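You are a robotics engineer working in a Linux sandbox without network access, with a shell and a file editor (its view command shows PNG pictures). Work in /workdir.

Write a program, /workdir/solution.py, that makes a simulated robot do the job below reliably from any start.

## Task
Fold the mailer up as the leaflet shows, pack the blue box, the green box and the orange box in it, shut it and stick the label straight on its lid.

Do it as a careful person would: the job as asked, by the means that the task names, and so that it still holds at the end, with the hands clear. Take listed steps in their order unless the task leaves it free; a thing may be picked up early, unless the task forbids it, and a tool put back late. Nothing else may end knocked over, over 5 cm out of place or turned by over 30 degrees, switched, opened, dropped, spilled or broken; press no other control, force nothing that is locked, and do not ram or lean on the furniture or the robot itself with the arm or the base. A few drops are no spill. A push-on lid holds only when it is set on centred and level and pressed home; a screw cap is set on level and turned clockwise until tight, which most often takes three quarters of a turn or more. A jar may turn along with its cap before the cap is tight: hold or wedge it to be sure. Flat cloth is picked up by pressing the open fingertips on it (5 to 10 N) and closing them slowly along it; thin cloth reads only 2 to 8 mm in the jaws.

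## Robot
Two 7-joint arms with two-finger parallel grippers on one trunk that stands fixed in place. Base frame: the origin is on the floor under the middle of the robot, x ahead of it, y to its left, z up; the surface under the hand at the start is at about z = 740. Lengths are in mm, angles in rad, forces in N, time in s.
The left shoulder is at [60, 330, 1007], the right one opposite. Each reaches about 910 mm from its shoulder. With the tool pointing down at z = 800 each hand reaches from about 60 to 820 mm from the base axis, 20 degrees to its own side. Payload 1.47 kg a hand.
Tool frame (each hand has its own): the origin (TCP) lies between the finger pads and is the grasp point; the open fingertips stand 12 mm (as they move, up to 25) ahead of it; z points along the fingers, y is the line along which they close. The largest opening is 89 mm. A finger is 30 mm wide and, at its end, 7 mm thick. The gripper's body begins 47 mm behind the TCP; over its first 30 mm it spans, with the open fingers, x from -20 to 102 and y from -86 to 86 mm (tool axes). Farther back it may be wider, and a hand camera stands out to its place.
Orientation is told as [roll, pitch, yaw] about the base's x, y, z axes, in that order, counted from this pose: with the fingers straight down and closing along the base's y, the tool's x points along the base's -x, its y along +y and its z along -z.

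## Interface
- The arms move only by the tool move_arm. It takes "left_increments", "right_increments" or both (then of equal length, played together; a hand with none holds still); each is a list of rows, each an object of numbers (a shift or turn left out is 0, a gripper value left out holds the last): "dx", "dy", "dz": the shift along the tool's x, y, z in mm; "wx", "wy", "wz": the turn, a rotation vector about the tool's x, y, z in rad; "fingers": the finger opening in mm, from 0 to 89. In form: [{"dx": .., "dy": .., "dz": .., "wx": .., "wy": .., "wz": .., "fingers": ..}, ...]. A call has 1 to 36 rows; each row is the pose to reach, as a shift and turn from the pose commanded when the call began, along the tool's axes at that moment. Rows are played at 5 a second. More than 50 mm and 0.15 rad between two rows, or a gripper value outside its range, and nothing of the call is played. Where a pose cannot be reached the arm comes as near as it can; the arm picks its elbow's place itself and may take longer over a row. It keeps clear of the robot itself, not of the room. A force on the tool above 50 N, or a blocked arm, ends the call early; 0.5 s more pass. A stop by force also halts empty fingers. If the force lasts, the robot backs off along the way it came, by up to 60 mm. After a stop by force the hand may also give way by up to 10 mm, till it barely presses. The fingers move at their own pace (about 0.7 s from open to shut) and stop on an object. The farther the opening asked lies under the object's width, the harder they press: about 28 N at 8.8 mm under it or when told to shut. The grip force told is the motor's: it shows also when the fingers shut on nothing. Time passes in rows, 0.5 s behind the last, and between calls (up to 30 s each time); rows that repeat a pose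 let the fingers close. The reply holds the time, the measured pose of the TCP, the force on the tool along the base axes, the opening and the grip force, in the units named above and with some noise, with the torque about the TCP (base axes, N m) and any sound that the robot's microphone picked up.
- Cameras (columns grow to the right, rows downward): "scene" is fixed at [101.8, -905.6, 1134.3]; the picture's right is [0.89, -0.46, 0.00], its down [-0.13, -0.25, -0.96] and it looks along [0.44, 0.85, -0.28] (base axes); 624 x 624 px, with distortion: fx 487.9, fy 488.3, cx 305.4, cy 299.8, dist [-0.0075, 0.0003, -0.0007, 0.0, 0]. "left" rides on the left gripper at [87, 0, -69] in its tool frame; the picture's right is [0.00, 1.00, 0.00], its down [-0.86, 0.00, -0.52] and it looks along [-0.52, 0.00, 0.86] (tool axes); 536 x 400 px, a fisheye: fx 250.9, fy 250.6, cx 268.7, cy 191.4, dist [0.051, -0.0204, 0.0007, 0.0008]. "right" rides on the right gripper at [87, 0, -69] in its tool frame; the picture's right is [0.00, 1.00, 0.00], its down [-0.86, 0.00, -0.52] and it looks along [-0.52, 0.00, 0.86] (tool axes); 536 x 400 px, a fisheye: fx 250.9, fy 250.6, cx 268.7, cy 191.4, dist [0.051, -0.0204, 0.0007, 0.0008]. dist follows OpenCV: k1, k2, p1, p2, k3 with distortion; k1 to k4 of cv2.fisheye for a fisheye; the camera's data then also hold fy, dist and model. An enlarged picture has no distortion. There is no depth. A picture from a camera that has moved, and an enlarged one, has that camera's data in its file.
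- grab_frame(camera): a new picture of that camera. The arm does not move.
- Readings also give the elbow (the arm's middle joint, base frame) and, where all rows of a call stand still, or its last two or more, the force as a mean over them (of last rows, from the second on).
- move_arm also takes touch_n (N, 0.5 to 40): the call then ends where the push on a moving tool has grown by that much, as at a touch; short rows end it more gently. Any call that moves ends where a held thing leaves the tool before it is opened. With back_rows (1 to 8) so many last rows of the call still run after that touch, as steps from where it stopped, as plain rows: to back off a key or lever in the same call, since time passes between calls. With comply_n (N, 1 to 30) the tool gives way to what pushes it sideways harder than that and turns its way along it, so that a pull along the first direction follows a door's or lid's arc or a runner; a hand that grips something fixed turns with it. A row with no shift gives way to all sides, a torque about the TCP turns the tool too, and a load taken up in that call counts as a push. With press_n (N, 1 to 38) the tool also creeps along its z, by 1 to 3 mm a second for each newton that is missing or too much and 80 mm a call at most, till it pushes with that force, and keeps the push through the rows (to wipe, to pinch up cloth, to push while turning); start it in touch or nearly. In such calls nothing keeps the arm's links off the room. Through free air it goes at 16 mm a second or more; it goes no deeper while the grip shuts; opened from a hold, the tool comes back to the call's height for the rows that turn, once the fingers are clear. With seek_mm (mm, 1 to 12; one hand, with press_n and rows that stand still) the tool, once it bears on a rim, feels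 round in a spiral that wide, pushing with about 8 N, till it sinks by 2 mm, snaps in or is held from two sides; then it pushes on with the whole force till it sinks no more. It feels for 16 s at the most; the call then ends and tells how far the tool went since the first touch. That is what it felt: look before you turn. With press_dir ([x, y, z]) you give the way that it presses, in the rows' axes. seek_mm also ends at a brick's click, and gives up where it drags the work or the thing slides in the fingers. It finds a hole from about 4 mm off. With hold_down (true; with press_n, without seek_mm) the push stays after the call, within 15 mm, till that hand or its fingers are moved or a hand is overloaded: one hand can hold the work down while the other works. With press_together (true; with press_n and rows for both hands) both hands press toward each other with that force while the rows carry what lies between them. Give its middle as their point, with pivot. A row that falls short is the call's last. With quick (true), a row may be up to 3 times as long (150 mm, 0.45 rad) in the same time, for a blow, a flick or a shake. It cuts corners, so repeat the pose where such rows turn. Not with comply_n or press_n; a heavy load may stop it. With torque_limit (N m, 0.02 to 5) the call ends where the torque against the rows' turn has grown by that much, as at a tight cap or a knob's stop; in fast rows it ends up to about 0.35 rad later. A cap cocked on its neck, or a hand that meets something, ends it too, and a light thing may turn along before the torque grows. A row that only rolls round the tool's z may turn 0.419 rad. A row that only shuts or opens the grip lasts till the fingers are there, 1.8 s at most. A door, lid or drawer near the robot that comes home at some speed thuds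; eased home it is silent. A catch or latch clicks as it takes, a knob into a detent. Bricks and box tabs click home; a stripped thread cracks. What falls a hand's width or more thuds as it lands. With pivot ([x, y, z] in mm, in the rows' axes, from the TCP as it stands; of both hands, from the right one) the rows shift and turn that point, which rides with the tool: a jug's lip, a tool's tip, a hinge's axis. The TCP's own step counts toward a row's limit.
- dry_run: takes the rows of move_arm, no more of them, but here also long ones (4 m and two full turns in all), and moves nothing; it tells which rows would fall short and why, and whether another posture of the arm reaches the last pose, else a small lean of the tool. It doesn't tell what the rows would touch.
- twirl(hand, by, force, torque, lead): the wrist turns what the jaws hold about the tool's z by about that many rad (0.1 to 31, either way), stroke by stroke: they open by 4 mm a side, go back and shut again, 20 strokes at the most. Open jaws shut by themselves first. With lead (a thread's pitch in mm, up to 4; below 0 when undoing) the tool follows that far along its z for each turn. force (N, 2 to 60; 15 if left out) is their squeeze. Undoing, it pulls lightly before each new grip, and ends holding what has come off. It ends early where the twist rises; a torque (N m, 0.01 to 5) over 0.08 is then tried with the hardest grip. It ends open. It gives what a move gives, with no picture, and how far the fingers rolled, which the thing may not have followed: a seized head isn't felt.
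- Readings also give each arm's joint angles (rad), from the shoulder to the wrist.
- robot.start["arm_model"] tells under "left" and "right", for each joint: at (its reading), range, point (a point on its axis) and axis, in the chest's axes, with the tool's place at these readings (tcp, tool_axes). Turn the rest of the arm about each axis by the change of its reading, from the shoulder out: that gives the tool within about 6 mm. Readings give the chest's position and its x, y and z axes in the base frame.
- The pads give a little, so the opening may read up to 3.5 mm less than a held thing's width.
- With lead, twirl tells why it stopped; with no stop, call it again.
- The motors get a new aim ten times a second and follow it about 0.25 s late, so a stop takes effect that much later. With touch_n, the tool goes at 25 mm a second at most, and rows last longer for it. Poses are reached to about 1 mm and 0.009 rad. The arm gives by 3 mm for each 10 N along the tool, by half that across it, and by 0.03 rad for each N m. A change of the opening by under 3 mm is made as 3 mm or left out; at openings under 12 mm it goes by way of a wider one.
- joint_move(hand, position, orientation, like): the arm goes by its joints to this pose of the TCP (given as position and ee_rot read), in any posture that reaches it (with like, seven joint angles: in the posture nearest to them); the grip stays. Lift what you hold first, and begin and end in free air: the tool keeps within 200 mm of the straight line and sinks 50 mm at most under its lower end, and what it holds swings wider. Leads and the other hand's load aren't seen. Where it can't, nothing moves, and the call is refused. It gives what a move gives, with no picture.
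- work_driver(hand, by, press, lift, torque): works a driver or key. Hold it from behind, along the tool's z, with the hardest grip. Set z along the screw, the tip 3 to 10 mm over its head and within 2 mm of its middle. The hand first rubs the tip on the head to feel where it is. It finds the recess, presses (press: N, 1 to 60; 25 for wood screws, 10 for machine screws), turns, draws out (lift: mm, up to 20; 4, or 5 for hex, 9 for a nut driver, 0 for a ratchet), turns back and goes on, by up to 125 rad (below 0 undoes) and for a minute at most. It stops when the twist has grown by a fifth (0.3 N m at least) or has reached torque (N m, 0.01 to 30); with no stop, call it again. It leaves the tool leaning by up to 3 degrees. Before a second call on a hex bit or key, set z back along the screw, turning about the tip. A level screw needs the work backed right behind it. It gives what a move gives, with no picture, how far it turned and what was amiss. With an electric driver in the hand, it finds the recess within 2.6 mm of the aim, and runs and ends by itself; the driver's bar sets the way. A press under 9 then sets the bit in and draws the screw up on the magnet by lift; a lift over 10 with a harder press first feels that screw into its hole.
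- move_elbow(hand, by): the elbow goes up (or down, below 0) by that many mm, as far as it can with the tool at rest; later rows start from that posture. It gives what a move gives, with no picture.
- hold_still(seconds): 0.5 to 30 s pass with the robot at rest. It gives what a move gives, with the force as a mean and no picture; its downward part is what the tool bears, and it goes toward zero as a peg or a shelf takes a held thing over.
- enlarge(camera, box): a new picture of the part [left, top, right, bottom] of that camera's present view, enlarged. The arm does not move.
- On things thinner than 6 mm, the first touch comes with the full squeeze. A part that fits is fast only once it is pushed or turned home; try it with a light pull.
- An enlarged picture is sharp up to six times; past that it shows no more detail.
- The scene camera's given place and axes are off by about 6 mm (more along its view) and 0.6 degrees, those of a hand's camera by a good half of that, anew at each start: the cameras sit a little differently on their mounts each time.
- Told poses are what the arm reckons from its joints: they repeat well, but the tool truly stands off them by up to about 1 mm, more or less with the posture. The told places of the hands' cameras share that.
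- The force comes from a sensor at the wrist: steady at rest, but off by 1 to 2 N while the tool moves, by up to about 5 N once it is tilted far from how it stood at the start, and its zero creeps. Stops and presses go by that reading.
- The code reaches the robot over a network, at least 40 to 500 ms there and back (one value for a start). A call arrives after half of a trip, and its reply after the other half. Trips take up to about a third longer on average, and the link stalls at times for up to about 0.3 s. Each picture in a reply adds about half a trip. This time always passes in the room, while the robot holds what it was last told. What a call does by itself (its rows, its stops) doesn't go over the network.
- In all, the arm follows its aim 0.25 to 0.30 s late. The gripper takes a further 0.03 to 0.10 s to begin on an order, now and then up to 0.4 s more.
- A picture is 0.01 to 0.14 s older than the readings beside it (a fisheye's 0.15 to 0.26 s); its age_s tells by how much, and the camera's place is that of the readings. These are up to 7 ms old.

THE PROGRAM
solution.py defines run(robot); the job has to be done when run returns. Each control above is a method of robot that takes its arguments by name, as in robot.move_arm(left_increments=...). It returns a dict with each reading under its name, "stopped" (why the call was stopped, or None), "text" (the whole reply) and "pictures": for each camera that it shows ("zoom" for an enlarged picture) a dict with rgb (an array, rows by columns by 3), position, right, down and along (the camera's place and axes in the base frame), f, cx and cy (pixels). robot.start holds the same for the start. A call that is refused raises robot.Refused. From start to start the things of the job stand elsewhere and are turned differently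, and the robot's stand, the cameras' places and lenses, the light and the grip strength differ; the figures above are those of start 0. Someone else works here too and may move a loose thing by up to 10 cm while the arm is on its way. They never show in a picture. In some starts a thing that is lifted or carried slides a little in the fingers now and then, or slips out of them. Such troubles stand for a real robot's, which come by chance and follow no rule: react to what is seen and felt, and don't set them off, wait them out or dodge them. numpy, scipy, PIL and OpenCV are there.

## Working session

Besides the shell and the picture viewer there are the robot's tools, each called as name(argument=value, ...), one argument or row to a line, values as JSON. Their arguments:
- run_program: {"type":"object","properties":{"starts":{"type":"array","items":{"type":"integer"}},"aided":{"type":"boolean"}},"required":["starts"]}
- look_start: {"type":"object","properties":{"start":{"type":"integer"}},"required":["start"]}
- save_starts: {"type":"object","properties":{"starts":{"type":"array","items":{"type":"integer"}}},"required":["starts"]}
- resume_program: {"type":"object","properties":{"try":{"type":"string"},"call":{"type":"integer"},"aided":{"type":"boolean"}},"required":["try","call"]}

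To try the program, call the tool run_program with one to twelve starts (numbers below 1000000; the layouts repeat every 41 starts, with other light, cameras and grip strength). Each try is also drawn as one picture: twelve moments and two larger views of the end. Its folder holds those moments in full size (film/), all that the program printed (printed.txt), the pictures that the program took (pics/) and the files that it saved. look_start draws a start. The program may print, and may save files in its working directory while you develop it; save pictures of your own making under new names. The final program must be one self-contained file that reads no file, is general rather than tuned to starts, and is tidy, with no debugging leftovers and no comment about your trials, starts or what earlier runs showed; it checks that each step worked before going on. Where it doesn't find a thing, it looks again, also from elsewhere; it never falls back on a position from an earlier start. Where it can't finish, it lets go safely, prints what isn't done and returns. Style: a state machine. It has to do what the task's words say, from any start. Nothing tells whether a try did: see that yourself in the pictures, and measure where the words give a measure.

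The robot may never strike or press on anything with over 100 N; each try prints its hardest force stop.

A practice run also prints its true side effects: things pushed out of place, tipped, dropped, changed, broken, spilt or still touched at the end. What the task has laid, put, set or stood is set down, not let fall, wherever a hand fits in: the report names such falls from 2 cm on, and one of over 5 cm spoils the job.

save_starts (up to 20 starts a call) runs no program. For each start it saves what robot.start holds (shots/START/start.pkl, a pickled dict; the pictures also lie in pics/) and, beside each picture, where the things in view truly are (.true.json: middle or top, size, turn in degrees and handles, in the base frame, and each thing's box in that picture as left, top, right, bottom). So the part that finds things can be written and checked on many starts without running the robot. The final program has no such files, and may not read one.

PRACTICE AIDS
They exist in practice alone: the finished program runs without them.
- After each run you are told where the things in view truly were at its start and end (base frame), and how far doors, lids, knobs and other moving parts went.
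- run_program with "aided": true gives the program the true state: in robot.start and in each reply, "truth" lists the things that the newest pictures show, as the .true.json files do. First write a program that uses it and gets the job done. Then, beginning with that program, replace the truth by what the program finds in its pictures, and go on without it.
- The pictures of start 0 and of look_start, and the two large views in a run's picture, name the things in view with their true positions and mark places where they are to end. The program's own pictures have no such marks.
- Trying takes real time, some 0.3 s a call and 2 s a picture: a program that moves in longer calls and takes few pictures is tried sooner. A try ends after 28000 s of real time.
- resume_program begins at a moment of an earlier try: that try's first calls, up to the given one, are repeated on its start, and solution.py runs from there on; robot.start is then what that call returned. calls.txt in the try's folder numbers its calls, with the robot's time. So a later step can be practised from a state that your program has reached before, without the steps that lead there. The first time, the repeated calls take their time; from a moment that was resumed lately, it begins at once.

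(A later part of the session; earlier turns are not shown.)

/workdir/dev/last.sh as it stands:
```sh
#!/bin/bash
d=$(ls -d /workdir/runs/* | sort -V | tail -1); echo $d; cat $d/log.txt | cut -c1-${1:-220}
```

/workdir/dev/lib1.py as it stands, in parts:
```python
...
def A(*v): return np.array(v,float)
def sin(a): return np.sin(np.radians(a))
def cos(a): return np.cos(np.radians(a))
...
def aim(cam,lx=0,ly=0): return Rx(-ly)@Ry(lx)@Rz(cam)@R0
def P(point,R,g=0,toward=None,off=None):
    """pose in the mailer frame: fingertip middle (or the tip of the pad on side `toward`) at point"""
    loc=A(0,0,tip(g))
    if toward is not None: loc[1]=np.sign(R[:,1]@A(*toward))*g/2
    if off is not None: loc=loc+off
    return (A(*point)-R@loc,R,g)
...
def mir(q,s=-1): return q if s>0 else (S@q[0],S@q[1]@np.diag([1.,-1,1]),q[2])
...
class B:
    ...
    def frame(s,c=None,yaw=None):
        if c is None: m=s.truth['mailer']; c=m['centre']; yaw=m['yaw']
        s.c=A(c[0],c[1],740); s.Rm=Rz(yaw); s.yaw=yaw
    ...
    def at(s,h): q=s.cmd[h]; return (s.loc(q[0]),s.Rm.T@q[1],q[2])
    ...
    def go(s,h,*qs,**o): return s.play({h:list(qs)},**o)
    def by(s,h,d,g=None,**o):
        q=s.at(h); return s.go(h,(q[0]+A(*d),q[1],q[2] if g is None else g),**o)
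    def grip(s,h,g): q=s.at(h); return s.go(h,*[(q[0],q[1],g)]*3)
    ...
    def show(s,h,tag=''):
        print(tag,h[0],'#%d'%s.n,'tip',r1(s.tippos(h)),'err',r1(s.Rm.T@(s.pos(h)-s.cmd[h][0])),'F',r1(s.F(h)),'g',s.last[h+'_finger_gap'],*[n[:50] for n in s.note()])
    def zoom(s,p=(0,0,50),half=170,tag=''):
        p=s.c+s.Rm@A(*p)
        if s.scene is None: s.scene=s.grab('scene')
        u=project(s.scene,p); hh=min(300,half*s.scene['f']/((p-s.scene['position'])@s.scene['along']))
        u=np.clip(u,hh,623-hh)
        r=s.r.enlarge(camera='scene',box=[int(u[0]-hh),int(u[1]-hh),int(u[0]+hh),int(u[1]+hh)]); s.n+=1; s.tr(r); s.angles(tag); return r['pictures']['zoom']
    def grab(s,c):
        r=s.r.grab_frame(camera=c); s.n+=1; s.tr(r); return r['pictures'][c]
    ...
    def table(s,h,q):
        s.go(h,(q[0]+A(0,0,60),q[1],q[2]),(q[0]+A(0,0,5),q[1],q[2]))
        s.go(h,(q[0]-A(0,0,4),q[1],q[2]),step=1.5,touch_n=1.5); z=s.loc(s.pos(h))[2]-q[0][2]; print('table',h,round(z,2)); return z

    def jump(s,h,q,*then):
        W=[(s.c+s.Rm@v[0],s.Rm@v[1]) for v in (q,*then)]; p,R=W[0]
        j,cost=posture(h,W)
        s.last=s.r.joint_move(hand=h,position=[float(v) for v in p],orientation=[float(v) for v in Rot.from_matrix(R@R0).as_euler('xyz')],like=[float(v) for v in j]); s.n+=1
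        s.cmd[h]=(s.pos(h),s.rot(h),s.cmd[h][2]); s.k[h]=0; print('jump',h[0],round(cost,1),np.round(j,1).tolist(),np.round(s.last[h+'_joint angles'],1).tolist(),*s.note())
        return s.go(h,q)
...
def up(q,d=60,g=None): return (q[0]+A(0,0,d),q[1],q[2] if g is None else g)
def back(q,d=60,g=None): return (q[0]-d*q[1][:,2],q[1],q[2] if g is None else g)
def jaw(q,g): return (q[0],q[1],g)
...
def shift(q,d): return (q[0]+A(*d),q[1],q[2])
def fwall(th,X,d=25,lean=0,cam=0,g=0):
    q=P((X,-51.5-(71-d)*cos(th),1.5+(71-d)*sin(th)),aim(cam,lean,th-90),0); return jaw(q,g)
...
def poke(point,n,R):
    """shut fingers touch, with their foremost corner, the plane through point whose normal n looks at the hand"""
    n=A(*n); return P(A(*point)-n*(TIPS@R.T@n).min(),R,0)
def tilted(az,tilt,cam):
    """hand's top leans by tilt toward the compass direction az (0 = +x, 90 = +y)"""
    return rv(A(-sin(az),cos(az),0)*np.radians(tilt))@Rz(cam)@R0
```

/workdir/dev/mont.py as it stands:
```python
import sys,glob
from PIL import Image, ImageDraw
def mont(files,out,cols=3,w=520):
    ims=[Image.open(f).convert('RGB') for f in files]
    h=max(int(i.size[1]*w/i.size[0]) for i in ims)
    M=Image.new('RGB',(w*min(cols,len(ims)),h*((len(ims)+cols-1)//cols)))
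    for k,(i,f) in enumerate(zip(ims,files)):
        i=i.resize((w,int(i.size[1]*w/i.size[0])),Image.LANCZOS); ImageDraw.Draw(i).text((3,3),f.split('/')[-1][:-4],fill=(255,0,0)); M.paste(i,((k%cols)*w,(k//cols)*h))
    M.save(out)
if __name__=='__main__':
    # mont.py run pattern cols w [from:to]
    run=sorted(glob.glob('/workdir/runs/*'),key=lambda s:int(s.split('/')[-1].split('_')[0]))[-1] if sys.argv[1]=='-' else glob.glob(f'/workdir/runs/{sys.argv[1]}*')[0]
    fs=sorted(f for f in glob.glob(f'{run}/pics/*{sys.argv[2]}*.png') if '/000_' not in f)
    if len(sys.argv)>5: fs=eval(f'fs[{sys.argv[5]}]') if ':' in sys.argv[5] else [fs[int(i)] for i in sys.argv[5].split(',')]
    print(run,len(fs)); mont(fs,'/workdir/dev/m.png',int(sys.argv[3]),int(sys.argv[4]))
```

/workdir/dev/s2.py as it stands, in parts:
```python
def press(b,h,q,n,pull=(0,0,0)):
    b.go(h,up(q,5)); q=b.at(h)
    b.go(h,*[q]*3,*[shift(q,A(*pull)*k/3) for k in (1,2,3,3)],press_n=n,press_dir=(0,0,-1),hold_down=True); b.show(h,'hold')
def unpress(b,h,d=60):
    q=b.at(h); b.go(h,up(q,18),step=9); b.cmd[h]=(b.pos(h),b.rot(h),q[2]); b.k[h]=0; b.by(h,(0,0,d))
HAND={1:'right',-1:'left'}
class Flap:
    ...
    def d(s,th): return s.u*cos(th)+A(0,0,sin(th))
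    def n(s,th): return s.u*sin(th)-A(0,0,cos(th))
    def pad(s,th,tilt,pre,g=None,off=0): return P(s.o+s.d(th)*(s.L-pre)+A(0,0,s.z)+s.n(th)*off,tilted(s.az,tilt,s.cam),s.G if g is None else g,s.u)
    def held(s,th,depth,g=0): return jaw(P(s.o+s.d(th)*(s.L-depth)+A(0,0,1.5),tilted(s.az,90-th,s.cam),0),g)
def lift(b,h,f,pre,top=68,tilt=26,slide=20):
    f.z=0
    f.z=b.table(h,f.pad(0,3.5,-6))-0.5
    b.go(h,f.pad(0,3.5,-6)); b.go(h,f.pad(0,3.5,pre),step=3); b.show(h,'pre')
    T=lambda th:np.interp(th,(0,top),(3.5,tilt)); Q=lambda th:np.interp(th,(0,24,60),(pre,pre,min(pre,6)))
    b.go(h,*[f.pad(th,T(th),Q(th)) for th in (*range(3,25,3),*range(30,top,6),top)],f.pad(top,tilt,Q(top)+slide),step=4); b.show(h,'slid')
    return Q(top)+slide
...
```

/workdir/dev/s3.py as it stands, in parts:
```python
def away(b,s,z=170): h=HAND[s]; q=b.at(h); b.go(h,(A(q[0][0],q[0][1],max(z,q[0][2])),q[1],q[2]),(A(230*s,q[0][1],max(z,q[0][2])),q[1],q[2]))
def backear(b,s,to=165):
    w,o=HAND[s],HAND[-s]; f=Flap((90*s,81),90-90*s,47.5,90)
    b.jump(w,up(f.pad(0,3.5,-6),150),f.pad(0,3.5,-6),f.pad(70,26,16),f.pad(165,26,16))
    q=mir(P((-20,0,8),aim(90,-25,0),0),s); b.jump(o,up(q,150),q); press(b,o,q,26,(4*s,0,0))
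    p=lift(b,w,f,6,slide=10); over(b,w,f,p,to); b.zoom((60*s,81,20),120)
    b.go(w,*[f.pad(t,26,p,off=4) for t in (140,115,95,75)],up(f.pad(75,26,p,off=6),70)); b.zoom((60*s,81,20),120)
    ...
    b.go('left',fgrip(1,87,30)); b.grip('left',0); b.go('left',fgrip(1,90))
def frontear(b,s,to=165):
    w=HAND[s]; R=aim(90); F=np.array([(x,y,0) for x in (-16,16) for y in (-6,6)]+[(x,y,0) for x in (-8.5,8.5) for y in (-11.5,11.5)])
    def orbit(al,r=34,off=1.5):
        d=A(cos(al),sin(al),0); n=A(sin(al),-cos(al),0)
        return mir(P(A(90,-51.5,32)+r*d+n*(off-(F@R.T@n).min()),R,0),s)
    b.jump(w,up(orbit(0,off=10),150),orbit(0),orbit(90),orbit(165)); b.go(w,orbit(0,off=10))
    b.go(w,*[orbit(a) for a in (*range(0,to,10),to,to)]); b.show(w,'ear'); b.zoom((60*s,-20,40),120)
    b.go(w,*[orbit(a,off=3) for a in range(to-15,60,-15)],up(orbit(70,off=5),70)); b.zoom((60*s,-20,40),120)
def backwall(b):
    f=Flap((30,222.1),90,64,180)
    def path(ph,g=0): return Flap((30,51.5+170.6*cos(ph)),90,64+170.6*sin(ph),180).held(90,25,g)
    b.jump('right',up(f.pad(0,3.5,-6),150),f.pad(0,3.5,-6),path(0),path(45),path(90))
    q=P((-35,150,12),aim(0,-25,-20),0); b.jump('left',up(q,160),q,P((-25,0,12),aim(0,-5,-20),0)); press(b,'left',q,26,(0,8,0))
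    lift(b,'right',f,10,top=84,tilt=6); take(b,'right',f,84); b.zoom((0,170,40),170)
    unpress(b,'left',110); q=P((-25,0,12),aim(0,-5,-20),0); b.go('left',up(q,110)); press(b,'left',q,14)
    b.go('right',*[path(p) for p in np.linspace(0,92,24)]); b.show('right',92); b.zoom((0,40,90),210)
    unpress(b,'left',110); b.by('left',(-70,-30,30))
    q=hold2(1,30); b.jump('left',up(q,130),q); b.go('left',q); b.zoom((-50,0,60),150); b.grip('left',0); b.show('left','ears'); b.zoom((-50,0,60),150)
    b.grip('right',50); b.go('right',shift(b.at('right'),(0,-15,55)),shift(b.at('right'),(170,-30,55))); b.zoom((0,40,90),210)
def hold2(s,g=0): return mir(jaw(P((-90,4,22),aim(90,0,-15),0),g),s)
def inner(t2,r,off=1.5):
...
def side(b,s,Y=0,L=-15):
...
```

```bash
cd /workdir; dev/last.sh 170; python3 dev/mont.py - zoom 6 260
```

```text
/workdir/runs/028_start4
jump r 0.1 [-0.3, 0.6, 1.0, 1.7, -0.5, 1.1, -2.3] [-0.3, 0.6, 1.0, 1.7, -0.5, 1.1, -2.4]
jump l 0.0 [-1.2, 0.8, 1.7, 2.4, -0.6, 0.8, -2.2] [-1.2, 0.8, 1.7, 2.4, -0.7, 0.8, -2.2]
hold l #8 tip [-18.9, 1.4, 3.3] err [0.0, 0.0, 0.0] F [-10.9, -5.3, 24.4] g 0.0
table right 0.52
pre r #12 tip [101.2, 80.1, 2.3] err [4.4, -0.8, -0.2] F [6.9, -1.0, 3.2] g 71.4
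slid r #13 tip [70.7, 80.3, 44.7] err [0.3, -0.7, 0.1] F [2.2, -0.3, 0.0] g 69.9
over r #14 tip [28.6, 80.6, 26.3] err [-0.2, -0.5, 0.4] F [1.8, -0.2, 1.0] g 69.9
   @  #15 rbe=168 ([456.0, 65.0, 741.0], -86.0, 0)
   @  #17 rbe=86 ([456.0, 65.0, 741.0], -86.0, 0)
OFF #18 left [-0.9, -1.6, -10.2] [-0.1, 0.0, 0.1] [-0.881, 0.843, 1.166, 2.393, -0.949, 0.408, -2.091]
jump l 1.5 [-0.6, 0.2, 0.9, 2.1, -0.1, 0.9, -2.7] [-0.6, 0.2, 0.9, 2.1, -0.1, 0.9, -2.7]
jump r 0.0 [-0.6, 0.4, 1.3, 2.1, -0.0, 0.6, -2.5] [-0.6, 0.4, 1.3, 2.1, -0.1, 0.6, -2.5]
hold r #27 tip [17.2, 0.6, 3.1] err [0.0, 0.0, 0.0] F [12.0, -8.0, 26.3] g 0.0
table left 0.82
pre l #31 tip [-100.5, 80.3, 2.2] err [-3.7, -0.6, -0.6] F [-5.8, -1.3, 3.9] g 71.4
slid l #32 tip [-71.7, 80.9, 44.6] err [-1.0, -0.1, -0.7] F [-0.9, 0.1, 3.6] g 71.8
over l #33 tip [-29.0, 80.3, 25.1] err [-0.1, -0.7, -1.1] F [0.6, -0.0, 2.2] g 70.3
   @  #34 lbe=164 rbe=86 ([456.0, 66.0, 741.0], -86.0, 0)
   @  #36 lbe=83 rbe=86 ([456.0, 66.0, 741.0], -86.0, 0)
jump l 10.4 [-0.2, -0.4, 0.8, 2.5, 0.3, 0.9, 2.1] [-0.2, -0.4, 0.8, 2.5, 0.3, 0.9, 2.1]
hold r #40 tip [15.6, 1.7, 3.6] err [0.0, 0.0, 0.0] F [4.9, 5.4, 23.9] g 0.0
table left 0.52
pre l #44 tip [-41.0, -85.2, 1.7] err [-1.0, -7.2, -1.4] F [-1.5, -13.6, 6.8] g 73.3
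slid l #45 tip [-40.3, -37.7, 58.1] err [-0.4, -0.4, 0.2] F [0.6, -2.7, 2.1] g 73.3
grip l #46 tip [-40.4, -68.4, 45.9] err [-0.4, 0.0, 2.2] F [-2.2, -5.6, 10.8] g 27.7
OFF #47 right [-11.4, -0.2, -16.5] [-0.8, 1.2, 0.2] [-0.204, 0.686, 0.845, 2.199, -0.319, 0.274, -2.436]
143 l #50 tip [-40.6, -13.7, 33.7] err [-0.6, 1.4, 4.9] F [-0.9, -2.5, 12.7] g 27.7
   @  #51 fw=141 lbe=83 lfe=-7 rbe=86 rfe=-7 ([457.0, 66.0, 741.0], -86.0, 0)
   @  #54 fw=86 lbe=83 lfe=-1 rfe=-1 ([457.0, 67.0, 741.0], -86.0, 0)
jump r 0.0 [-0.8, 0.6, 1.7, 2.1, -0.7, 1.2, -1.9] [-0.7, 0.6, 1.7, 2.1, -0.7, 1.2, -1.9]
ear r #63 tip [69.2, -18.9, 31.1] err [7.1, 5.8, -0.9] F [11.6, 3.6, 1.8] g 0.0
   @  #64 fw=82 lbe=82 lfe=-1 rbe=86 rfe=94 ([466.0, 153.0, 742.0], -75.0, 0)
   @  #66 fw=82 lbe=82 lfe=-1 rfe=49 ([466.0, 152.0, 741.0], -75.0, 0)
NOTE #67 left [-0.1, 2.2, 1.1] [-0.3, 0.1, -0.2] [-0.749, -0.14, 1.21, 2.649, 0.791, 0.476, 1.363] ['stopped in row 1 (left hand): the held thing left the tool; the comma
   @  #71 fw=74 lfe=-1 rbe=86 rfe=49 ([467.0, 151.0, 742.0], -75.0, 0)
jump r 0.0 [-0.3, 0.4, 1.2, 2.0, -0.3, 0.8, 2.3] [-0.2, 0.4, 1.1, 2.0, -0.2, 0.8, 2.3]
jump l 0.4 [-1.4, 1.3, 2.1, 2.5, -1.0, 1.7, -1.7] [-1.4, 1.3, 2.1, 2.5, -1.0, 1.7, -1.7]
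ear l #81 tip [-62.6, -23.6, 31.8] err [-0.4, 0.6, -0.1] F [-0.2, -0.0, -0.1] g 0.0
   @  #82 fw=90 lbe=82 lfe=162 rbe=86 rfe=49 ([467.0, 151.0, 742.0], -75.0, 0)
   @  #84 fw=90 lbe=82 lfe=84 rbe=86 rfe=49 ([468.0, 151.0, 742.0], -75.0, 0)
   @  #90 lbe=82 lfe=84 rbe=86 rfe=49 ([469.0, 151.0, 742.0], -75.0, 0)
/workdir/runs/028_start4 12
```

View /workdir/dev/m.png

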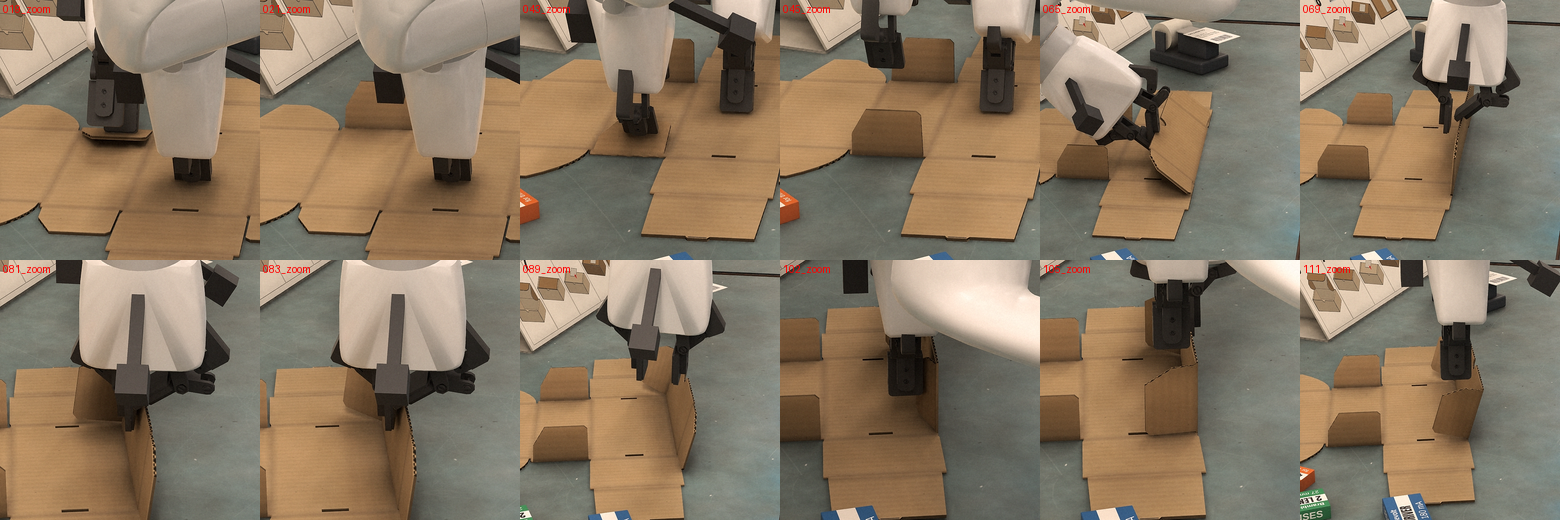

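```bash
cd /workdir
python3 - <<'E'
s=open('dev/s2.py').read()
s=s[:s.index("def lift(")]
s=s.replace("    def held(s,","""    def tipat(s,th,T,D=14,pre=0):
        R=tilted(s.az,T,s.cam); ax=R[:,2]; inw=-(s.u*cos(T)-A(0,0,sin(T))); E=s.o+A(0,0,1.5)+s.d(th)*s.L+s.n(th)*1.5
        if th+T<90: return P(E+D*ax-inw*(11.5-pre),R,0)
        return poke(E-s.d(th)*D,s.n(th),R)
    def held(s,""")
s+='''def nick(b,h,f,pre,top=58,tilt=14):
    f.z=0; f.z=b.table(h,f.pad(0,3.5,-6))-0.5
    b.go(h,f.pad(0,3.5,-6)); b.go(h,f.pad(0,3.5,pre),step=3); b.show(h,'pre')
    T=lambda th:np.interp(th,(0,top),(3.5,tilt)); Q=lambda th:np.interp(th,(0,24,60),(pre,pre,min(pre,7)))
    b.go(h,*[f.pad(th,T(th),Q(th)) for th in (*range(3,25,3),*range(30,top,6),top)],step=6); b.show(h,'nick')
    b.go(h,f.pad(top-10,tilt,3),f.pad(top-20,tilt,-10),up(f.pad(top-20,tilt,-12),22))
def push(b,h,f,to,T=26,rest=None,D=14):
    t0=np.degrees(np.arcsin(19/f.L)); q=shift(f.tipat(t0,T,D),f.u*10)
    b.go(h,up(q,45),up(q,45),up(q,45),q)
    b.go(h,*[f.tipat(t,T,D,np.interp(t+T,(45,75),(3,0))) for t in (*np.arange(t0,to,8),to,to)],step=12); b.show(h,'over')
    r=0.56*to-14 if rest is None else rest
    b.go(h,*[f.tipat(t,T,D) for t in np.linspace(to,r-8,6)],up(shift(f.tipat(r-8,T,D),f.u*8),60))
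'''
open('dev/s2.py','w').write(s)
s=open('dev/s3.py').read()
a=s.index("def backear("); e=s.index("def frontear(")
s=s[:a]+'''def backear(b,s,to=170):
    w,o=HAND[s],HAND[-s]; f=Flap((90*s,81),90-90*s,47.5,90)
    b.jump(w,up(f.pad(0,3.5,-6),150),f.pad(0,3.5,-6),f.tipat(30,26),f.tipat(165,26))
    q=mir(P((-10,34,8),aim(90,-25,0),0),s); b.jump(o,up(q,150),q); press(b,o,q,26,(4*s,0,0))
    nick(b,w,f,6); b.zoom((60*s,81,20),120); push(b,w,f,to); b.zoom((60*s,81,20),120)
def fgrip(s,th,g=0,lean=15): return mir(fwall(th,-40,25,-lean,0,g),s)
def frontwall(b,s,to=143):
    w,o=HAND[s],HAND[-s]; f=Flap((40*s,-51.5),-90,71,90+90*s)
    b.by(w,(60*s,-60,60)); b.jump(w,up(f.pad(0,3.5,-6),150),f.pad(0,3.5,-6),f.tipat(20,20),f.tipat(143,20),fgrip(-s,90))
    q=b.at(o); b.go(o,*[shift(q,(0,-3*k,0)) for k in (1,2,3,3)],press_n=26,press_dir=(0,0,-1),hold_down=True); b.show(o,'hold')
    nick(b,w,f,10); b.zoom((0,0,40),170); push(b,w,f,to,20,85)
    unpress(b,o); away(b,-s); b.zoom((0,0,40),170)
def holdfront(b,s,jump=True):
    h=HAND[s]; q=fgrip(-s,86,40)
    if jump: b.jump(h,up(q,130),q)
    b.go(h,up(q,60),q); b.grip(h,0); b.go(h,up(fgrip(-s,90),-2)); b.show(h,'front')
def letfront(b,s): h=HAND[s]; b.go(h,fgrip(-s,86)); b.grip(h,30); b.go(h,back(b.at(h),50))
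'''+s[e:]
a=s.index("def backwall("); e=s.index("def hold2(")
s=s[:a]+'''def backwall(b,s):
    w,o=HAND[s],HAND[-s]; f=Flap((30*s,222.1),90,64,90+90*s)
    def path(ph,g=0): return Flap((30*s,51.5+170.6*cos(ph)),90,64+170.6*sin(ph),90+90*s).held(90,25,g)
    b.jump(w,up(f.pad(0,3.5,-6),150),f.pad(0,3.5,-6),f.tipat(20,8),path(0),path(45),path(90))
    q=mir(P((-35,150,12),aim(0,-25,-20),0),s); q2=mir(P((-25,0,12),aim(0,-5,-20),0),s); b.jump(o,up(q,160),q,q2); press(b,o,q,26,(0,8,0))
    nick(b,w,f,10,tilt=6); b.zoom((0,170,40),170); push(b,w,f,115,8); b.zoom((0,170,40),170)
    q=shift(path(0,56),(0,14,0)); b.go(w,up(q,50),up(q,50),q,jaw(q,35),path(0,12),path(0),path(0),path(0)); b.show(w,'tuck')
    unpress(b,o,110); b.go(o,up(q2,110)); press(b,o,q2,14)
    b.go(w,*[path(p) for p in np.linspace(0,92,24)]); b.show(w,92); b.zoom((0,40,90),210)
    unpress(b,o,110); b.by(o,(-70*s,-30,30))
    q=hold2(s,30); b.jump(o,up(q,130),q); b.go(o,q); b.zoom((-50*s,0,60),150); b.grip(o,0); b.show(o,'ears'); b.zoom((-50*s,0,60),150)
    b.grip(w,50); b.go(w,shift(b.at(w),(0,-15,55)),shift(b.at(w),(170*s,-30,55))); b.zoom((0,40,90),210)
'''+s[e:]
s=s.replace("def frontear(b,s,to=165)","def frontear(b,s,to=170)")
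open('dev/s3.py','w').write(s)
E
cat > dev/e10.py <<'E'
def run(robot):
    b=B(robot); b.frame(); away(b,1,250); away(b,-1,250)
    backear(b,-1); unpress(b,'right'); away(b,1); away(b,-1); backear(b,1); frontwall(b,1)
    holdfront(b,1,False); b.by('right',(-40,-20,0),step=10); b.grab('scene'); b.frame(); b.go('right',up(fgrip(-1,90),-2))
    frontear(b,-1); away(b,-1); letfront(b,1); away(b,1); b.zoom((0,0,40),170); b.frame()
    holdfront(b,-1); frontear(b,1); away(b,1); letfront(b,-1); away(b,-1); b.zoom((0,0,40),170); b.frame()
    backwall(b,-1); b.frame(); side(b,-1)
    b.grip('right',30); b.go('right',back(b.at('right'),70)); away(b,1); b.zoom((0,0,60),170)
    side(b,1)
    b.grip('left',30); b.grip('right',30); b.go('left',back(b.at('left'),70)); b.go('right',back(b.at('right'),70)); away(b,1); away(b,-1); b.zoom((0,0,90),170)
E
cat dev/lib1.py dev/s2.py dev/s3.py dev/e10.py > solution.py
```

```text
(no output)
```

run_program(
  starts=[4],
  aided=true,
)

```text
start 4: the program ran to its end; ended at 310 s after 187 calls; force stops 3, the hardest at 56 N; side effects: none; picture: runs/029_start4/film.png
truly, at the start (base frame, mm): mailer middle [456.0, 66.0, 741.0], turned -86.0 degrees; blue box middle [428.0, 402.0, 748.0], turned -52.0 degrees; mailer inside top [460.0, 66.0, 743.0], turned -86.0 degrees; green box middle [547.0, 429.0, 748.0], turned 31.0 degrees; orange box middle [612.0, 286.0, 748.0], turned -41.0 degrees; label middle [445.0, -289.0, 800.0], turned -123.0 degrees; mailer right outer wall middle [464.0, -63.0, 741.0], turned to -0.0 degrees (shut 90.0, open 0.0); mailer right wall top middle [467.0, -102.0, 741.0], turned to -0.0 degrees (shut 90.0, open 0.0); mailer right front ear middle [378.0, -53.0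, 741.0], turned to -0.0 degrees (shut 90.0, open 0.0); mailer right back ear middle [549.0, -41.0, 741.0], turned to 0.0 degrees (shut 90.0, open 0.0); mailer right inner wall middle [470.0, -140.0, 741.0], turned to -0.0 degrees (shut 90.0, open 0.0); mailer front wall middle [369.0, 60.0, 741.0], turned to 0.0 degrees (shut 90.0, open 0.0); mailer back wall middle [542.0, 72.0, 741.0], turned to -0.0 degrees (shut 90.0, open 0.0); mailer right lid wing middle [634.0, -30.0, 741.0], turned to 0.0 degrees (shut 90.0, open 0.0); mailer lid middle [628.0, 77.0, 741.0], turned to -0.0 degrees (shut 90.0, open 0.0); mailer left front ear middle [363.0, 172.0, 741.0], turned to -0.0 degrees (shut 90.0, open 0.0)
truly, at the end (base frame, mm): mailer middle [486.0, 121.0, 742.0], turned -66.0 degrees; blue box middle [428.0, 406.0, 748.0], turned -50.0 degrees; mailer inside top [490.0, 122.0, 743.0], turned -66.0 degrees; green box middle [547.0, 429.0, 748.0], turned 31.0 degrees; orange box middle [593.0, 363.0, 748.0], turned -45.0 degrees; label middle [445.0, -289.0, 800.0], turned -123.0 degrees; mailer left inner wall middle [403.0, 309.0, 742.0], turned to -0.0 degrees (shut 90.0, open 0.0); mailer right inner wall middle [569.0, -68.0, 742.0], turned to -0.0 degrees (shut 90.0, open 0.0); mailer left wall top middle [418.0, 275.0, 742.0], turned to 0.0 degrees (shut 90.0, open 0.0); mailer right wall top middle [553.0, -33.0, 742.0], turned to -0.0 degrees (shut 90.0, open 0.0); mailer right front ear middle [468.0, -10.0, 771.0], turned to 1.3 degrees (shut 90.0, open 0.0); mailer left front ear middle [404.0, 184.0, 782.0], turned to 87.6 degrees (shut 90.0, open 0.0); mailer right outer wall middle [538.0, 3.0, 742.0], turned to 0.0 degrees (shut 90.0, open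 0.0); mailer left outer wall middle [434.0, 239.0, 742.0], turned to 0.3 degrees (shut 90.0, open 0.0); mailer right back ear middle [601.0, 71.0, 764.0], turned to 84.8 degrees (shut 90.0, open 0.0); mailer left back ear middle [528.0, 238.0, 764.0], turned to 90.0 degrees (shut 90.0, open 0.0)
truly, parts that move: mailer right outer wall turns from 90 (shut) to 0 (open) degrees: -0 at the start, -0 to 0.4 on the way, 0 at the end; mailer right wall top turns from 90 (shut) to 0 (open) degrees: -0 at the start, -0 to -0 on the way, -0 at the end; mailer right front ear turns from 90 (shut) to 0 (open) degrees: -0 at the start, -9.1 to 1.4 on the way, 1.3 at the end; mailer right back ear turns from 90 (shut) to 0 (open) degrees: 0 at the start, 0 to 168.4 on the way, 84.8 at the end; mailer right inner wall turns from 90 (shut) to 0 (open) degrees: -0 at the start, -0 to -0 on the way, -0 at the end; mailer front wall turns from 90 (shut) to 0 (open) degrees: 0 at the start, 0 to 139.8 on the way, 58.2 at the end; mailer back wall turns from 90 (shut) to 0 (open) degrees: -0 at the start, -0.1 to 0.1 on the way, -0 at the end; mailer right lid wing turns from 90 (shut) to 0 (open) degrees: 0 at the start, 0 to 0.5 on the way, 0.5 at the end
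```

```bash
cd /workdir; dev/last.sh 150 | grep -v ^jump; python3 dev/mont.py - zoom 7 220
```

```text
/workdir/runs/029_start4
hold r #8 tip [7.6, 34.9, 3.2] err [0.0, 0.0, 0.0] F [12.2, -7.8, 25.4] g 0.0
table left 0.42
pre l #12 tip [-101.4, 81.4, 2.1] err [-4.7, 0.4, -0.2] F [-5.2, -0.5, 2.0] g 71.1
nick l #13 tip [-83.3, 81.7, 46.4] err [-4.9, 0.7, 2.5] F [-6.9, -3.0, 7.7] g 71.4
   @  #15 lbe=22 ([456.0, 66.0, 741.0], -86.0, 0)
over l #17 tip [-57.7, 80.9, 11.0] err [-0.1, -0.0, 0.6] F [0.3, 0.5, 2.1] g 0.0
   @  #19 lbe=90 ([456.0, 67.0, 741.0], -86.0, 0)
OFF #20 right [-1.9, 2.0, -14.3] [-0.1, 0.3, 0.0] [-0.162, 0.773, 0.822, 2.025, -0.36, 0.379, -2.436]
hold l #29 tip [-8.2, 34.9, 3.5] err [0.0, 0.0, 0.0] F [-10.9, -6.9, 26.0] g 0.0
table right 0.52
pre r #33 tip [100.6, 81.6, 2.3] err [3.8, 0.6, -0.2] F [5.4, -1.8, 3.4] g 71.4
nick r #34 tip [83.2, 82.1, 45.3] err [4.6, 1.1, 1.2] F [8.2, -3.4, 7.2] g 71.8
   @  #36 lbe=90 rbe=22 ([456.0, 66.0, 741.0], -86.0, 0)
over r #38 tip [57.4, 80.9, 10.8] err [-0.2, -0.0, 0.4] F [0.6, 0.2, 1.5] g 0.0
   @  #40 lbe=90 rbe=88 ([457.0, 66.0, 741.0], -86.0, 0)
hold l #44 tip [-6.5, 35.8, 3.6] err [0.0, 0.0, 0.0] F [-5.4, 6.4, 24.5] g 0.0
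table right 0.52
pre r #48 tip [40.7, -85.9, 1.6] err [0.6, -7.8, -1.2] F [2.7, -12.2, 7.7] g 72.6
NOTE #49 right [-32.8, -3.3, -56.9] [-1.1, 10.3, 0.6] [0.522, 0.353, 0.319, 2.285, -0.326, 0.501, 2.597] ['stopped in row 3 (right hand): the held thi
nick r #49 tip [41.1, -87.6, 4.9] err [0.0, 0.0, 0.0] F [-0.0, -1.7, -0.1] g 69.2 stopped in row 3 (right hand): the held thing left
   @  #51 fw=14 lbe=90 rbe=88 ([457.0, 65.0, 741.0], -86.0, 0)
over r #53 tip [39.3, -8.5, 40.2] err [-0.8, -0.4, 1.8] F [1.1, -5.4, 4.3] g 0.0
OFF #55 left [-11.0, -2.3, -14.4] [0.3, 1.2, -0.2] [-0.668, 0.691, 1.004, 2.347, -0.503, 0.29, -2.419]
   @  #58 fw=71 lbe=90 lfe=-1 rbe=88 rfe=-1 ([457.0, 65.0, 741.0], -86.0, 0)
front r #61 tip [39.7, -51.4, 48.2] err [-0.3, 0.1, 3.0] F [2.6, -3.4, 8.1] g 3.0
ear l #68 tip [-60.4, -27.1, 32.4] err [-0.3, 0.1, 0.2] F [0.2, -0.0, -0.1] g 0.0
   @  #69 fw=90 lbe=90 lfe=170 rbe=87 rfe=-1 ([440.0, 102.0, 741.0], -86.0, 0)
   @  #71 fw=90 lbe=90 lfe=88 rbe=87 rfe=-1 ([440.0, 102.0, 741.0], -86.0, 0)
   @  #77 lbe=90 lfe=88 rbe=87 rfe=-1 ([441.0, 100.0, 742.0], -85.0, 0)
NOTE #80 left [0.1, 0.2, 24.7] [0.3, 0.6, -0.3] [0.501, -0.182, -0.014, 2.723, 0.429, 0.447, 1.759] ['stopped in row 4 (left hand): the force on the t
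NOTE #82 left [3.5, 1.1, 30.2] [0.3, -3.6, 0.3] [0.492, -0.173, -0.023, 2.702, 0.429, 0.454, 1.752] ['stopped in row 1 (left hand): the force on the t
front l #82 tip [-40.8, -46.4, 75.7] err [0.0, 0.0, 0.0] F [0.4, -0.8, 2.3] g 0.0 stopped in row 1 (left hand): the force on the too
ear r #86 tip [58.9, -27.8, 32.0] err [-0.6, -0.1, 0.0] F [-0.0, -0.1, 0.2] g 0.0
   @  #87 fw=76 lbe=90 lfe=88 rbe=87 rfe=1 ([479.0, 125.0, 741.0], -68.0, 0)
   @  #89 fw=72 lbe=90 lfe=88 rfe=1 ([485.0, 122.0, 742.0], -67.0, 0)
NOTE #91 left [-0.2, -4.2, 18.4] [-0.0, -0.0, -0.0] [0.515, -0.159, -0.005, 2.73, 0.466, 0.401, 1.744] ['stopped in row 1 (left hand): the force on th
   @  #95 lbe=90 lfe=88 rfe=1 ([486.0, 124.0, 742.0], -67.0, 0)
hold r #101 tip [33.5, 160.4, 8.7] err [0.0, 0.0, 0.0] F [2.4, -12.6, 25.3] g 0.0
table left 0.22
pre l #105 tip [-31.5, 249.1, 6.0] err [-1.5, 7.7, 3.4] F [2.0, 11.5, 0.5] g 72.6
nick l #106 tip [-32.0, 223.5, 55.5] err [-2.0, 5.9, 3.5] F [-2.4, 5.7, 3.8] g 71.4
   @  #108 lbe=90 rbe=85 tf=22 ([486.0, 121.0, 742.0], -66.0, 0)
NOTE #109 left [-8.0, -3.4, 47.9] [0.1, -0.3, -0.3] [-0.056, 1.328, 0.644, 0.412, -0.552, 1.59, 2.154] ['left hand out of reach, approached as far as 
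over l #110 tip [-30.6, 210.4, 54.1] err [-0.7, 1.7, 3.7] F [-1.2, -0.1, 6.8] g 0.0
   @  #112 lbe=90 rbe=85 tf=42 ([486.0, 121.0, 742.0], -66.0, 0)
tuck l #113 tip [-30.6, 222.3, 39.5] err [0.0, 0.0, 0.0] F [-0.2, -0.2, -0.3] g 0.0
OFF #115 right [-1.2, -1.8, -5.3] [-0.5, 0.4, -0.0] [0.051, 1.025, 0.874, 1.283, -0.483, 0.688, 1.873]
hold r #118 tip [24.2, 0.9, 3.9] err [0.0, 0.0, 0.0] F [3.1, -6.1, 14.6] g 0.0
92 l #119 tip [-30.3, 46.4, 211.5] err [-0.1, 0.4, 0.3] F [-0.3, -0.6, -0.2] g 0.0
   @  #120 fw=58 lbe=90 lfe=88 rbe=85 rfe=1 ([486.0, 121.0, 741.0], -66.0, 0)
OFF #121 right [0.8, -1.8, -7.4] [0.1, 0.4, 0.1] [0.274, 0.637, 0.506, 1.953, -0.899, 0.375, 2.604]
   @  #127 fw=58 lbe=90 lfe=88 rbe=85 rfe=1 ([486.0, 121.0, 742.0], -66.0, 0)
ears r #128 tip [89.5, 3.6, 22.4] err [-0.1, -0.1, 0.2] F [0.2, 0.1, 0.3] g 0.0
   @  #129 fw=58 lbe=90 lfe=88 rbe=85 rfe=1 ([486.0, 121.0, 742.0], -66.0, 0)
   @  #132 fw=58 lbe=90 lfe=88 rbe=85 rfe=1 ([486.0, 121.0, 742.0], -66.0, 0)
rolled r #136 tip [91.4, 3.2, 21.9] err [0.1, -0.0, -0.8] F [0.4, 0.2, 0.2] g 0.0
   @  #137 fw=58 rbe=85 rfe=1 ([486.0, 121.0, 742.0], -66.0, 0)
under l #138 tip [-229.7, 0.4, 26.9] err [-0.7, 0.4, 0.9] F [1.2, -0.4, 0.9] g 0.0
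down r #139 tip [87.5, 3.5, 20.2] err [0.5, 0.1, -0.0] F [0.2, 0.1, 0.5] g 0.0
   @  #140 fw=58 rbe=85 rfe=1 ([486.0, 121.0, 742.0], -66.0, 0)
60 l #141 tip [-165.7, -0.6, 115.1] err [-0.3, -0.5, 0.6] F [1.5, -0.3, 0.7] g 0.0
 r #141 tip [87.6, 3.3, 19.2] err [0.6, -0.2, -1.0] F [0.2, 0.5, 0.4] g 0.0
   @  #142 fw=58 lfe=88 rbe=85 rfe=1 ([486.0, 121.0, 742.0], -66.0, 0)
t85 l #143 tip [-41.4, -1.6, 86.6] err [-0.2, -1.6, -0.0] F [0.9, -1.0, -0.3] g 0.0
   @  #144 fw=58 lbe=90 lfe=88 rbe=85 rfe=1 ([486.0, 121.0, 742.0], -66.0, 0)
in l #146 tip [-74.1, 3.0, 42.0] err [0.0, 0.0, 0.0] F [0.5, -0.4, -0.3] g 46.4
   @  #147 fw=58 lbe=90 lfe=88 rbe=85 rfe=1 ([486.0, 121.0, 742.0], -66.0, 0)
x84 l #148 tip [-89.7, 3.9, 27.9] err [0.3, -0.1, -0.1] F [0.8, -0.7, -0.6] g 12.2
   @  #149 fw=58 lbe=90 lfe=88 rbe=85 rfe=1 ([486.0, 121.0, 742.0], -66.0, 0)
pinch l #150 tip [-90.0, 4.0, 27.0] err [0.0, 0.0, -0.0] F [0.6, -0.5, -0.6] g 0.0
   @  #151 fw=58 lbe=90 lfe=88 rbe=85 rfe=1 ([486.0, 121.0, 742.0], -66.0, 0)
push l #152 tip [-89.9, 3.9, 20.8] err [0.1, -0.0, -0.2] F [0.4, -0.4, -0.2] g 0.0
   @  #154 fw=58 lbe=90 lfe=88 rbe=85 rfe=1 ([486.0, 121.0, 742.0], -66.0, 0)
   @  #158 fw=58 lbe=90 lfe=88 ([486.0, 121.0, 742.0], -66.0, 0)
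rolled l #162 tip [-95.0, 3.8, 28.0] err [0.2, -0.4, 0.8] F [0.8, -0.7, -0.6] g 0.0
   @  #163 fw=58 lbe=90 lfe=88 ([486.0, 121.0, 742.0], -66.0, 0)
under r #164 tip [229.0, 0.5, 26.3] err [-0.0, 0.5, 0.3] F [0.5, -1.0, -0.2] g 0.0
down l #165 tip [-90.4, 4.1, 25.1] err [-0.4, 0.1, 0.1] F [0.4, -0.9, -1.0] g 0.0
   @  #166 fw=58 lbe=90 lfe=88 ([486.0, 121.0, 742.0], -66.0, 0)
60 r #167 tip [166.0, 0.5, 115.1] err [0.6, 0.5, 0.6] F [0.7, -1.2, 0.0] g 0.0
 l #167 tip [-90.3, 4.0, 25.2] err [-0.4, -0.1, 0.2] F [0.9, -0.9, -0.3] g 0.0
   @  #168 fw=58 lbe=90 lfe=88 rfe=1 ([486.0, 121.0, 742.0], -66.0, 0)
t85 r #169 tip [41.4, 0.3, 87.9] err [0.1, 0.1, 0.6] F [0.1, 0.5, 0.1] g 0.0
   @  #170 fw=58 lbe=90 lfe=88 rbe=85 rfe=1 ([486.0, 121.0, 742.0], -66.0, 0)
in r #172 tip [74.0, 3.2, 41.3] err [0.4, -0.6, -0.5] F [0.2, 0.5, 0.3] g 46.7
   @  #173 fw=58 lbe=90 lfe=88 rbe=85 rfe=1 ([486.0, 121.0, 742.0], -66.0, 0)
x84 r #174 tip [90.5, 4.6, 27.9] err [0.4, 0.5, -0.1] F [0.2, 0.5, 0.5] g 12.5
   @  #175 fw=58 lbe=90 lfe=88 rbe=85 rfe=1 ([486.0, 121.0, 742.0], -66.0, 0)
pinch r #176 tip [90.4, 4.3, 27.5] err [0.3, 0.2, 0.4] F [0.2, 0.5, 0.5] g 0.0
   @  #177 fw=58 lbe=90 lfe=88 rbe=85 rfe=1 ([486.0, 121.0, 742.0], -66.0, 0)
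push r #178 tip [90.3, 4.5, 21.7] err [0.3, 0.4, 0.6] F [0.2, 0.2, 0.3] g 0.0
   @  #180 fw=58 lbe=90 lfe=88 rbe=85 rfe=1 ([486.0, 121.0, 742.0], -66.0, 0)
   @  #187 lbe=90 lfe=88 rbe=85 rfe=1 ([486.0, 121.0, 742.0], -66.0, 0)
/workdir/runs/029_start4 36
```

```bash
cd /workdir
python3 - <<'E'
s=open('dev/s2.py').read()
a=s.index("def nick("); e=s.index("def push(")
s=s[:a]+'''def nick(b,h,f,pre,top=58,tilt=14):
    f.z=0; f.z=b.table(h,f.pad(0,3.5,-6))-0.5
    T=lambda th:np.interp(th,(0,top),(3.5,tilt)); Q=lambda th:np.interp(th,(0,24,60),(pre,pre,min(pre-1,6)))
    b.go(h,*[f.pad(0,3.5,p) for p in (-6,-2,2,(2+pre)/2,pre,pre)],*[f.pad(th,T(th),Q(th)) for th in (*range(3,25,3),*range(30,top,6),top)],step=8); b.show(h,'nick')
    b.go(h,f.pad(top-10,tilt,3),f.pad(top-20,tilt,-10),up(f.pad(top-20,tilt,-12),22))
'''+s[e:]
open('dev/s2.py','w').write(s)
E
cat > dev/e11.py <<'E'
def run(robot):
    b=B(robot,53); b.frame((457,65),-86); f=Flap((40,-51.5),-90,71,180); h='right'; last=143
    for to in (150,158,166,174):
        b.go(h,*[f.tipat(t,20) for t in (*np.arange(last,to,8),to,to,to)],step=12); b.show(h,to); b.zoom((0,0,40),130)
        b.go(h,*[f.tipat(t,20) for t in np.linspace(to,62,8)]); b.zoom((0,0,40),130); last=62
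E
cat dev/lib1.py dev/s2.py dev/s3.py dev/e11.py > solution.py
```

```text
(no output)
```

resume_program(
  try="029_start4",
  call=53,
  aided=true,
)

```text
start 4: the program ran to its end; ended at 126 s after 17 calls; force stops 0; side effects: sp mailer is still touched; picture: runs/030_start4/film.png
truly, at the start (base frame, mm): mailer middle [456.0, 66.0, 741.0], turned -86.0 degrees; blue box middle [428.0, 402.0, 748.0], turned -52.0 degrees; mailer inside top [460.0, 66.0, 743.0], turned -86.0 degrees; green box middle [547.0, 429.0, 748.0], turned 31.0 degrees; orange box middle [612.0, 286.0, 748.0], turned -41.0 degrees; label middle [445.0, -289.0, 800.0], turned -123.0 degrees; mailer right outer wall middle [464.0, -63.0, 741.0], turned to -0.0 degrees (shut 90.0, open 0.0); mailer right wall top middle [467.0, -102.0, 741.0], turned to -0.0 degrees (shut 90.0, open 0.0); mailer right front ear middle [378.0, -53.0, 741.0], turned to -0.0 degrees (shut 90.0, open 0.0); mailer right back ear middle [549.0, -41.0, 741.0], turned to 0.0 degrees (shut 90.0, open 0.0); mailer right inner wall middle [470.0, -140.0, 741.0], turned to -0.0 degrees (shut 90.0, open 0.0); mailer front wall middle [369.0, 60.0, 741.0], turned to 0.0 degrees (shut 90.0, open 0.0); mailer back wall middle [542.0, 72.0, 741.0], turned to -0.0 degrees (shut 90.0, open 0.0); mailer right lid wing middle [634.0, -30.0, 741.0], turned to 0.0 degrees (shut 90.0, open 0.0); mailer lid middle [628.0, 77.0, 741.0], turned to -0.0 degrees (shut 90.0, open 0.0); mailer left front ear middle [363.0, 172.0, 741.0], turned to -0.0 degrees (shut 90.0, open 0.0)
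truly, at the end (base frame, mm): mailer middle [457.0, 65.0, 741.0], turned -86.0 degrees; blue box middle [428.0, 402.0, 748.0], turned -52.0 degrees; mailer inside top [461.0, 65.0, 743.0], turned -86.0 degrees; green box middle [547.0, 429.0, 748.0], turned 31.0 degrees; orange box middle [612.0, 286.0, 748.0], turned -41.0 degrees; label middle [445.0, -289.0, 800.0], turned -123.0 degrees; mailer back wall middle [544.0, 71.0, 741.0], turned to 0.0 degrees (shut 90.0, open 0.0); mailer front wall middle [407.0, 62.0, 777.0], turned to 92.8 degrees (shut 90.0, open 0.0); mailer right front ear middle [400.0, -47.0, 776.0], turned to -40.3 degrees (shut 90.0, open 0.0); mailer left back ear middle [536.0, 161.0, 764.0], turned to 90.3 degrees (shut 90.0, open 0.0); mailer left outer wall middle [448.0, 194.0, 742.0], turned to 0.0 degrees (shut 90.0, open 0.0); mailer right back ear middle [548.0, -20.0, 764.0], turned to 87.5 degrees (shut 90.0, open 0.0); mailer left front ear middle [385.0, 168.0, 776.0], turned to -40.3 degrees (shut 90.0, open 0.0); mailer lid middle [629.0, 77.0, 742.0], turned to -0.0 degrees (shut 90.0, open 0.0); mailer right outer wall middle [466.0, -64.0, 742.0], turned to 0.0 degrees (shut 90.0, open 0.0); mailer left wall top middle [445.0, 232.0, 742.0], turned to -0.0 degrees (shut 90.0, open 0.0)
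truly, parts that move: mailer right outer wall turns from 90 (shut) to 0 (open) degrees: -0 at the start, -0 to -0 on the way, 0 at the end; mailer right wall top turns from 90 (shut) to 0 (open) degrees: -0 at the start, -0 to -0 on the way, -0 at the end; mailer right front ear turns from 90 (shut) to 0 (open) degrees: -0 at the start, -78.9 to -0 on the way, -40.3 at the end; mailer right back ear turns from 90 (shut) to 0 (open) degrees: 0 at the start, 0 to 168.4 on the way, 87.5 at the end; mailer right inner wall turns from 90 (shut) to 0 (open) degrees: -0 at the start, -0 to -0 on the way, -0 at the end; mailer front wall turns from 90 (shut) to 0 (open) degrees: 0 at the start, 0 to 162.2 on the way, 92.8 at the end; mailer back wall turns from 90 (shut) to 0 (open) degrees: -0 at the start, -0 to -0 on the way, 0 at the end; mailer right lid wing turns from 90 (shut) to 0 (open) degrees: 0 at the start, 0 to 0 on the way, 0 at the end
```

```bash
cd /workdir; dev/last.sh 150 | grep -v ^jump
```

```text
/workdir/runs/030_start4
150 r #54 tip [38.4, -4.6, 34.2] err [-1.5, -1.2, 2.0] F [-0.2, -8.2, 8.3] g 0.0
   @  #56 fw=147 lbe=90 lfe=-28 rbe=88 rfe=-28 ([457.0, 65.0, 741.0], -86.0, 0)
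   @  #58 fw=66 lbe=90 lfe=-10 rbe=88 rfe=-10 ([457.0, 65.0, 741.0], -86.0, 0)
158 r #59 tip [39.9, -1.9, 25.8] err [-0.1, -2.5, 1.4] F [2.2, -9.9, 8.4] g 0.0
   @  #60 fw=156 lbe=90 lfe=-58 rbe=88 rfe=-58 ([457.0, 65.0, 741.0], -86.0, 0)
   @  #62 fw=77 lbe=90 lfe=-28 rbe=88 rfe=-28 ([457.0, 65.0, 741.0], -86.0, 0)
166 r #63 tip [39.8, 1.6, 21.3] err [-0.2, -1.7, 4.0] F [3.5, -9.6, 13.1] g 0.0
   @  #64 fw=161 lbe=90 lfe=-76 rbe=88 rfe=-76 ([457.0, 65.0, 741.0], -86.0, 0)
   @  #66 fw=80 lbe=90 lfe=-37 rbe=88 rfe=-37 ([457.0, 65.0, 741.0], -86.0, 0)
174 r #67 tip [39.6, 2.8, 19.9] err [-0.4, -2.2, 9.5] F [7.6, -17.3, 28.3] g 0.0
   @  #68 fw=162 lbe=90 lfe=-79 rbe=88 rfe=-79 ([457.0, 65.0, 741.0], -86.0, 0)
   @  #70 fw=93 lbe=90 lfe=-40 rbe=88 rfe=-40 ([457.0, 65.0, 741.0], -86.0, 0)
```

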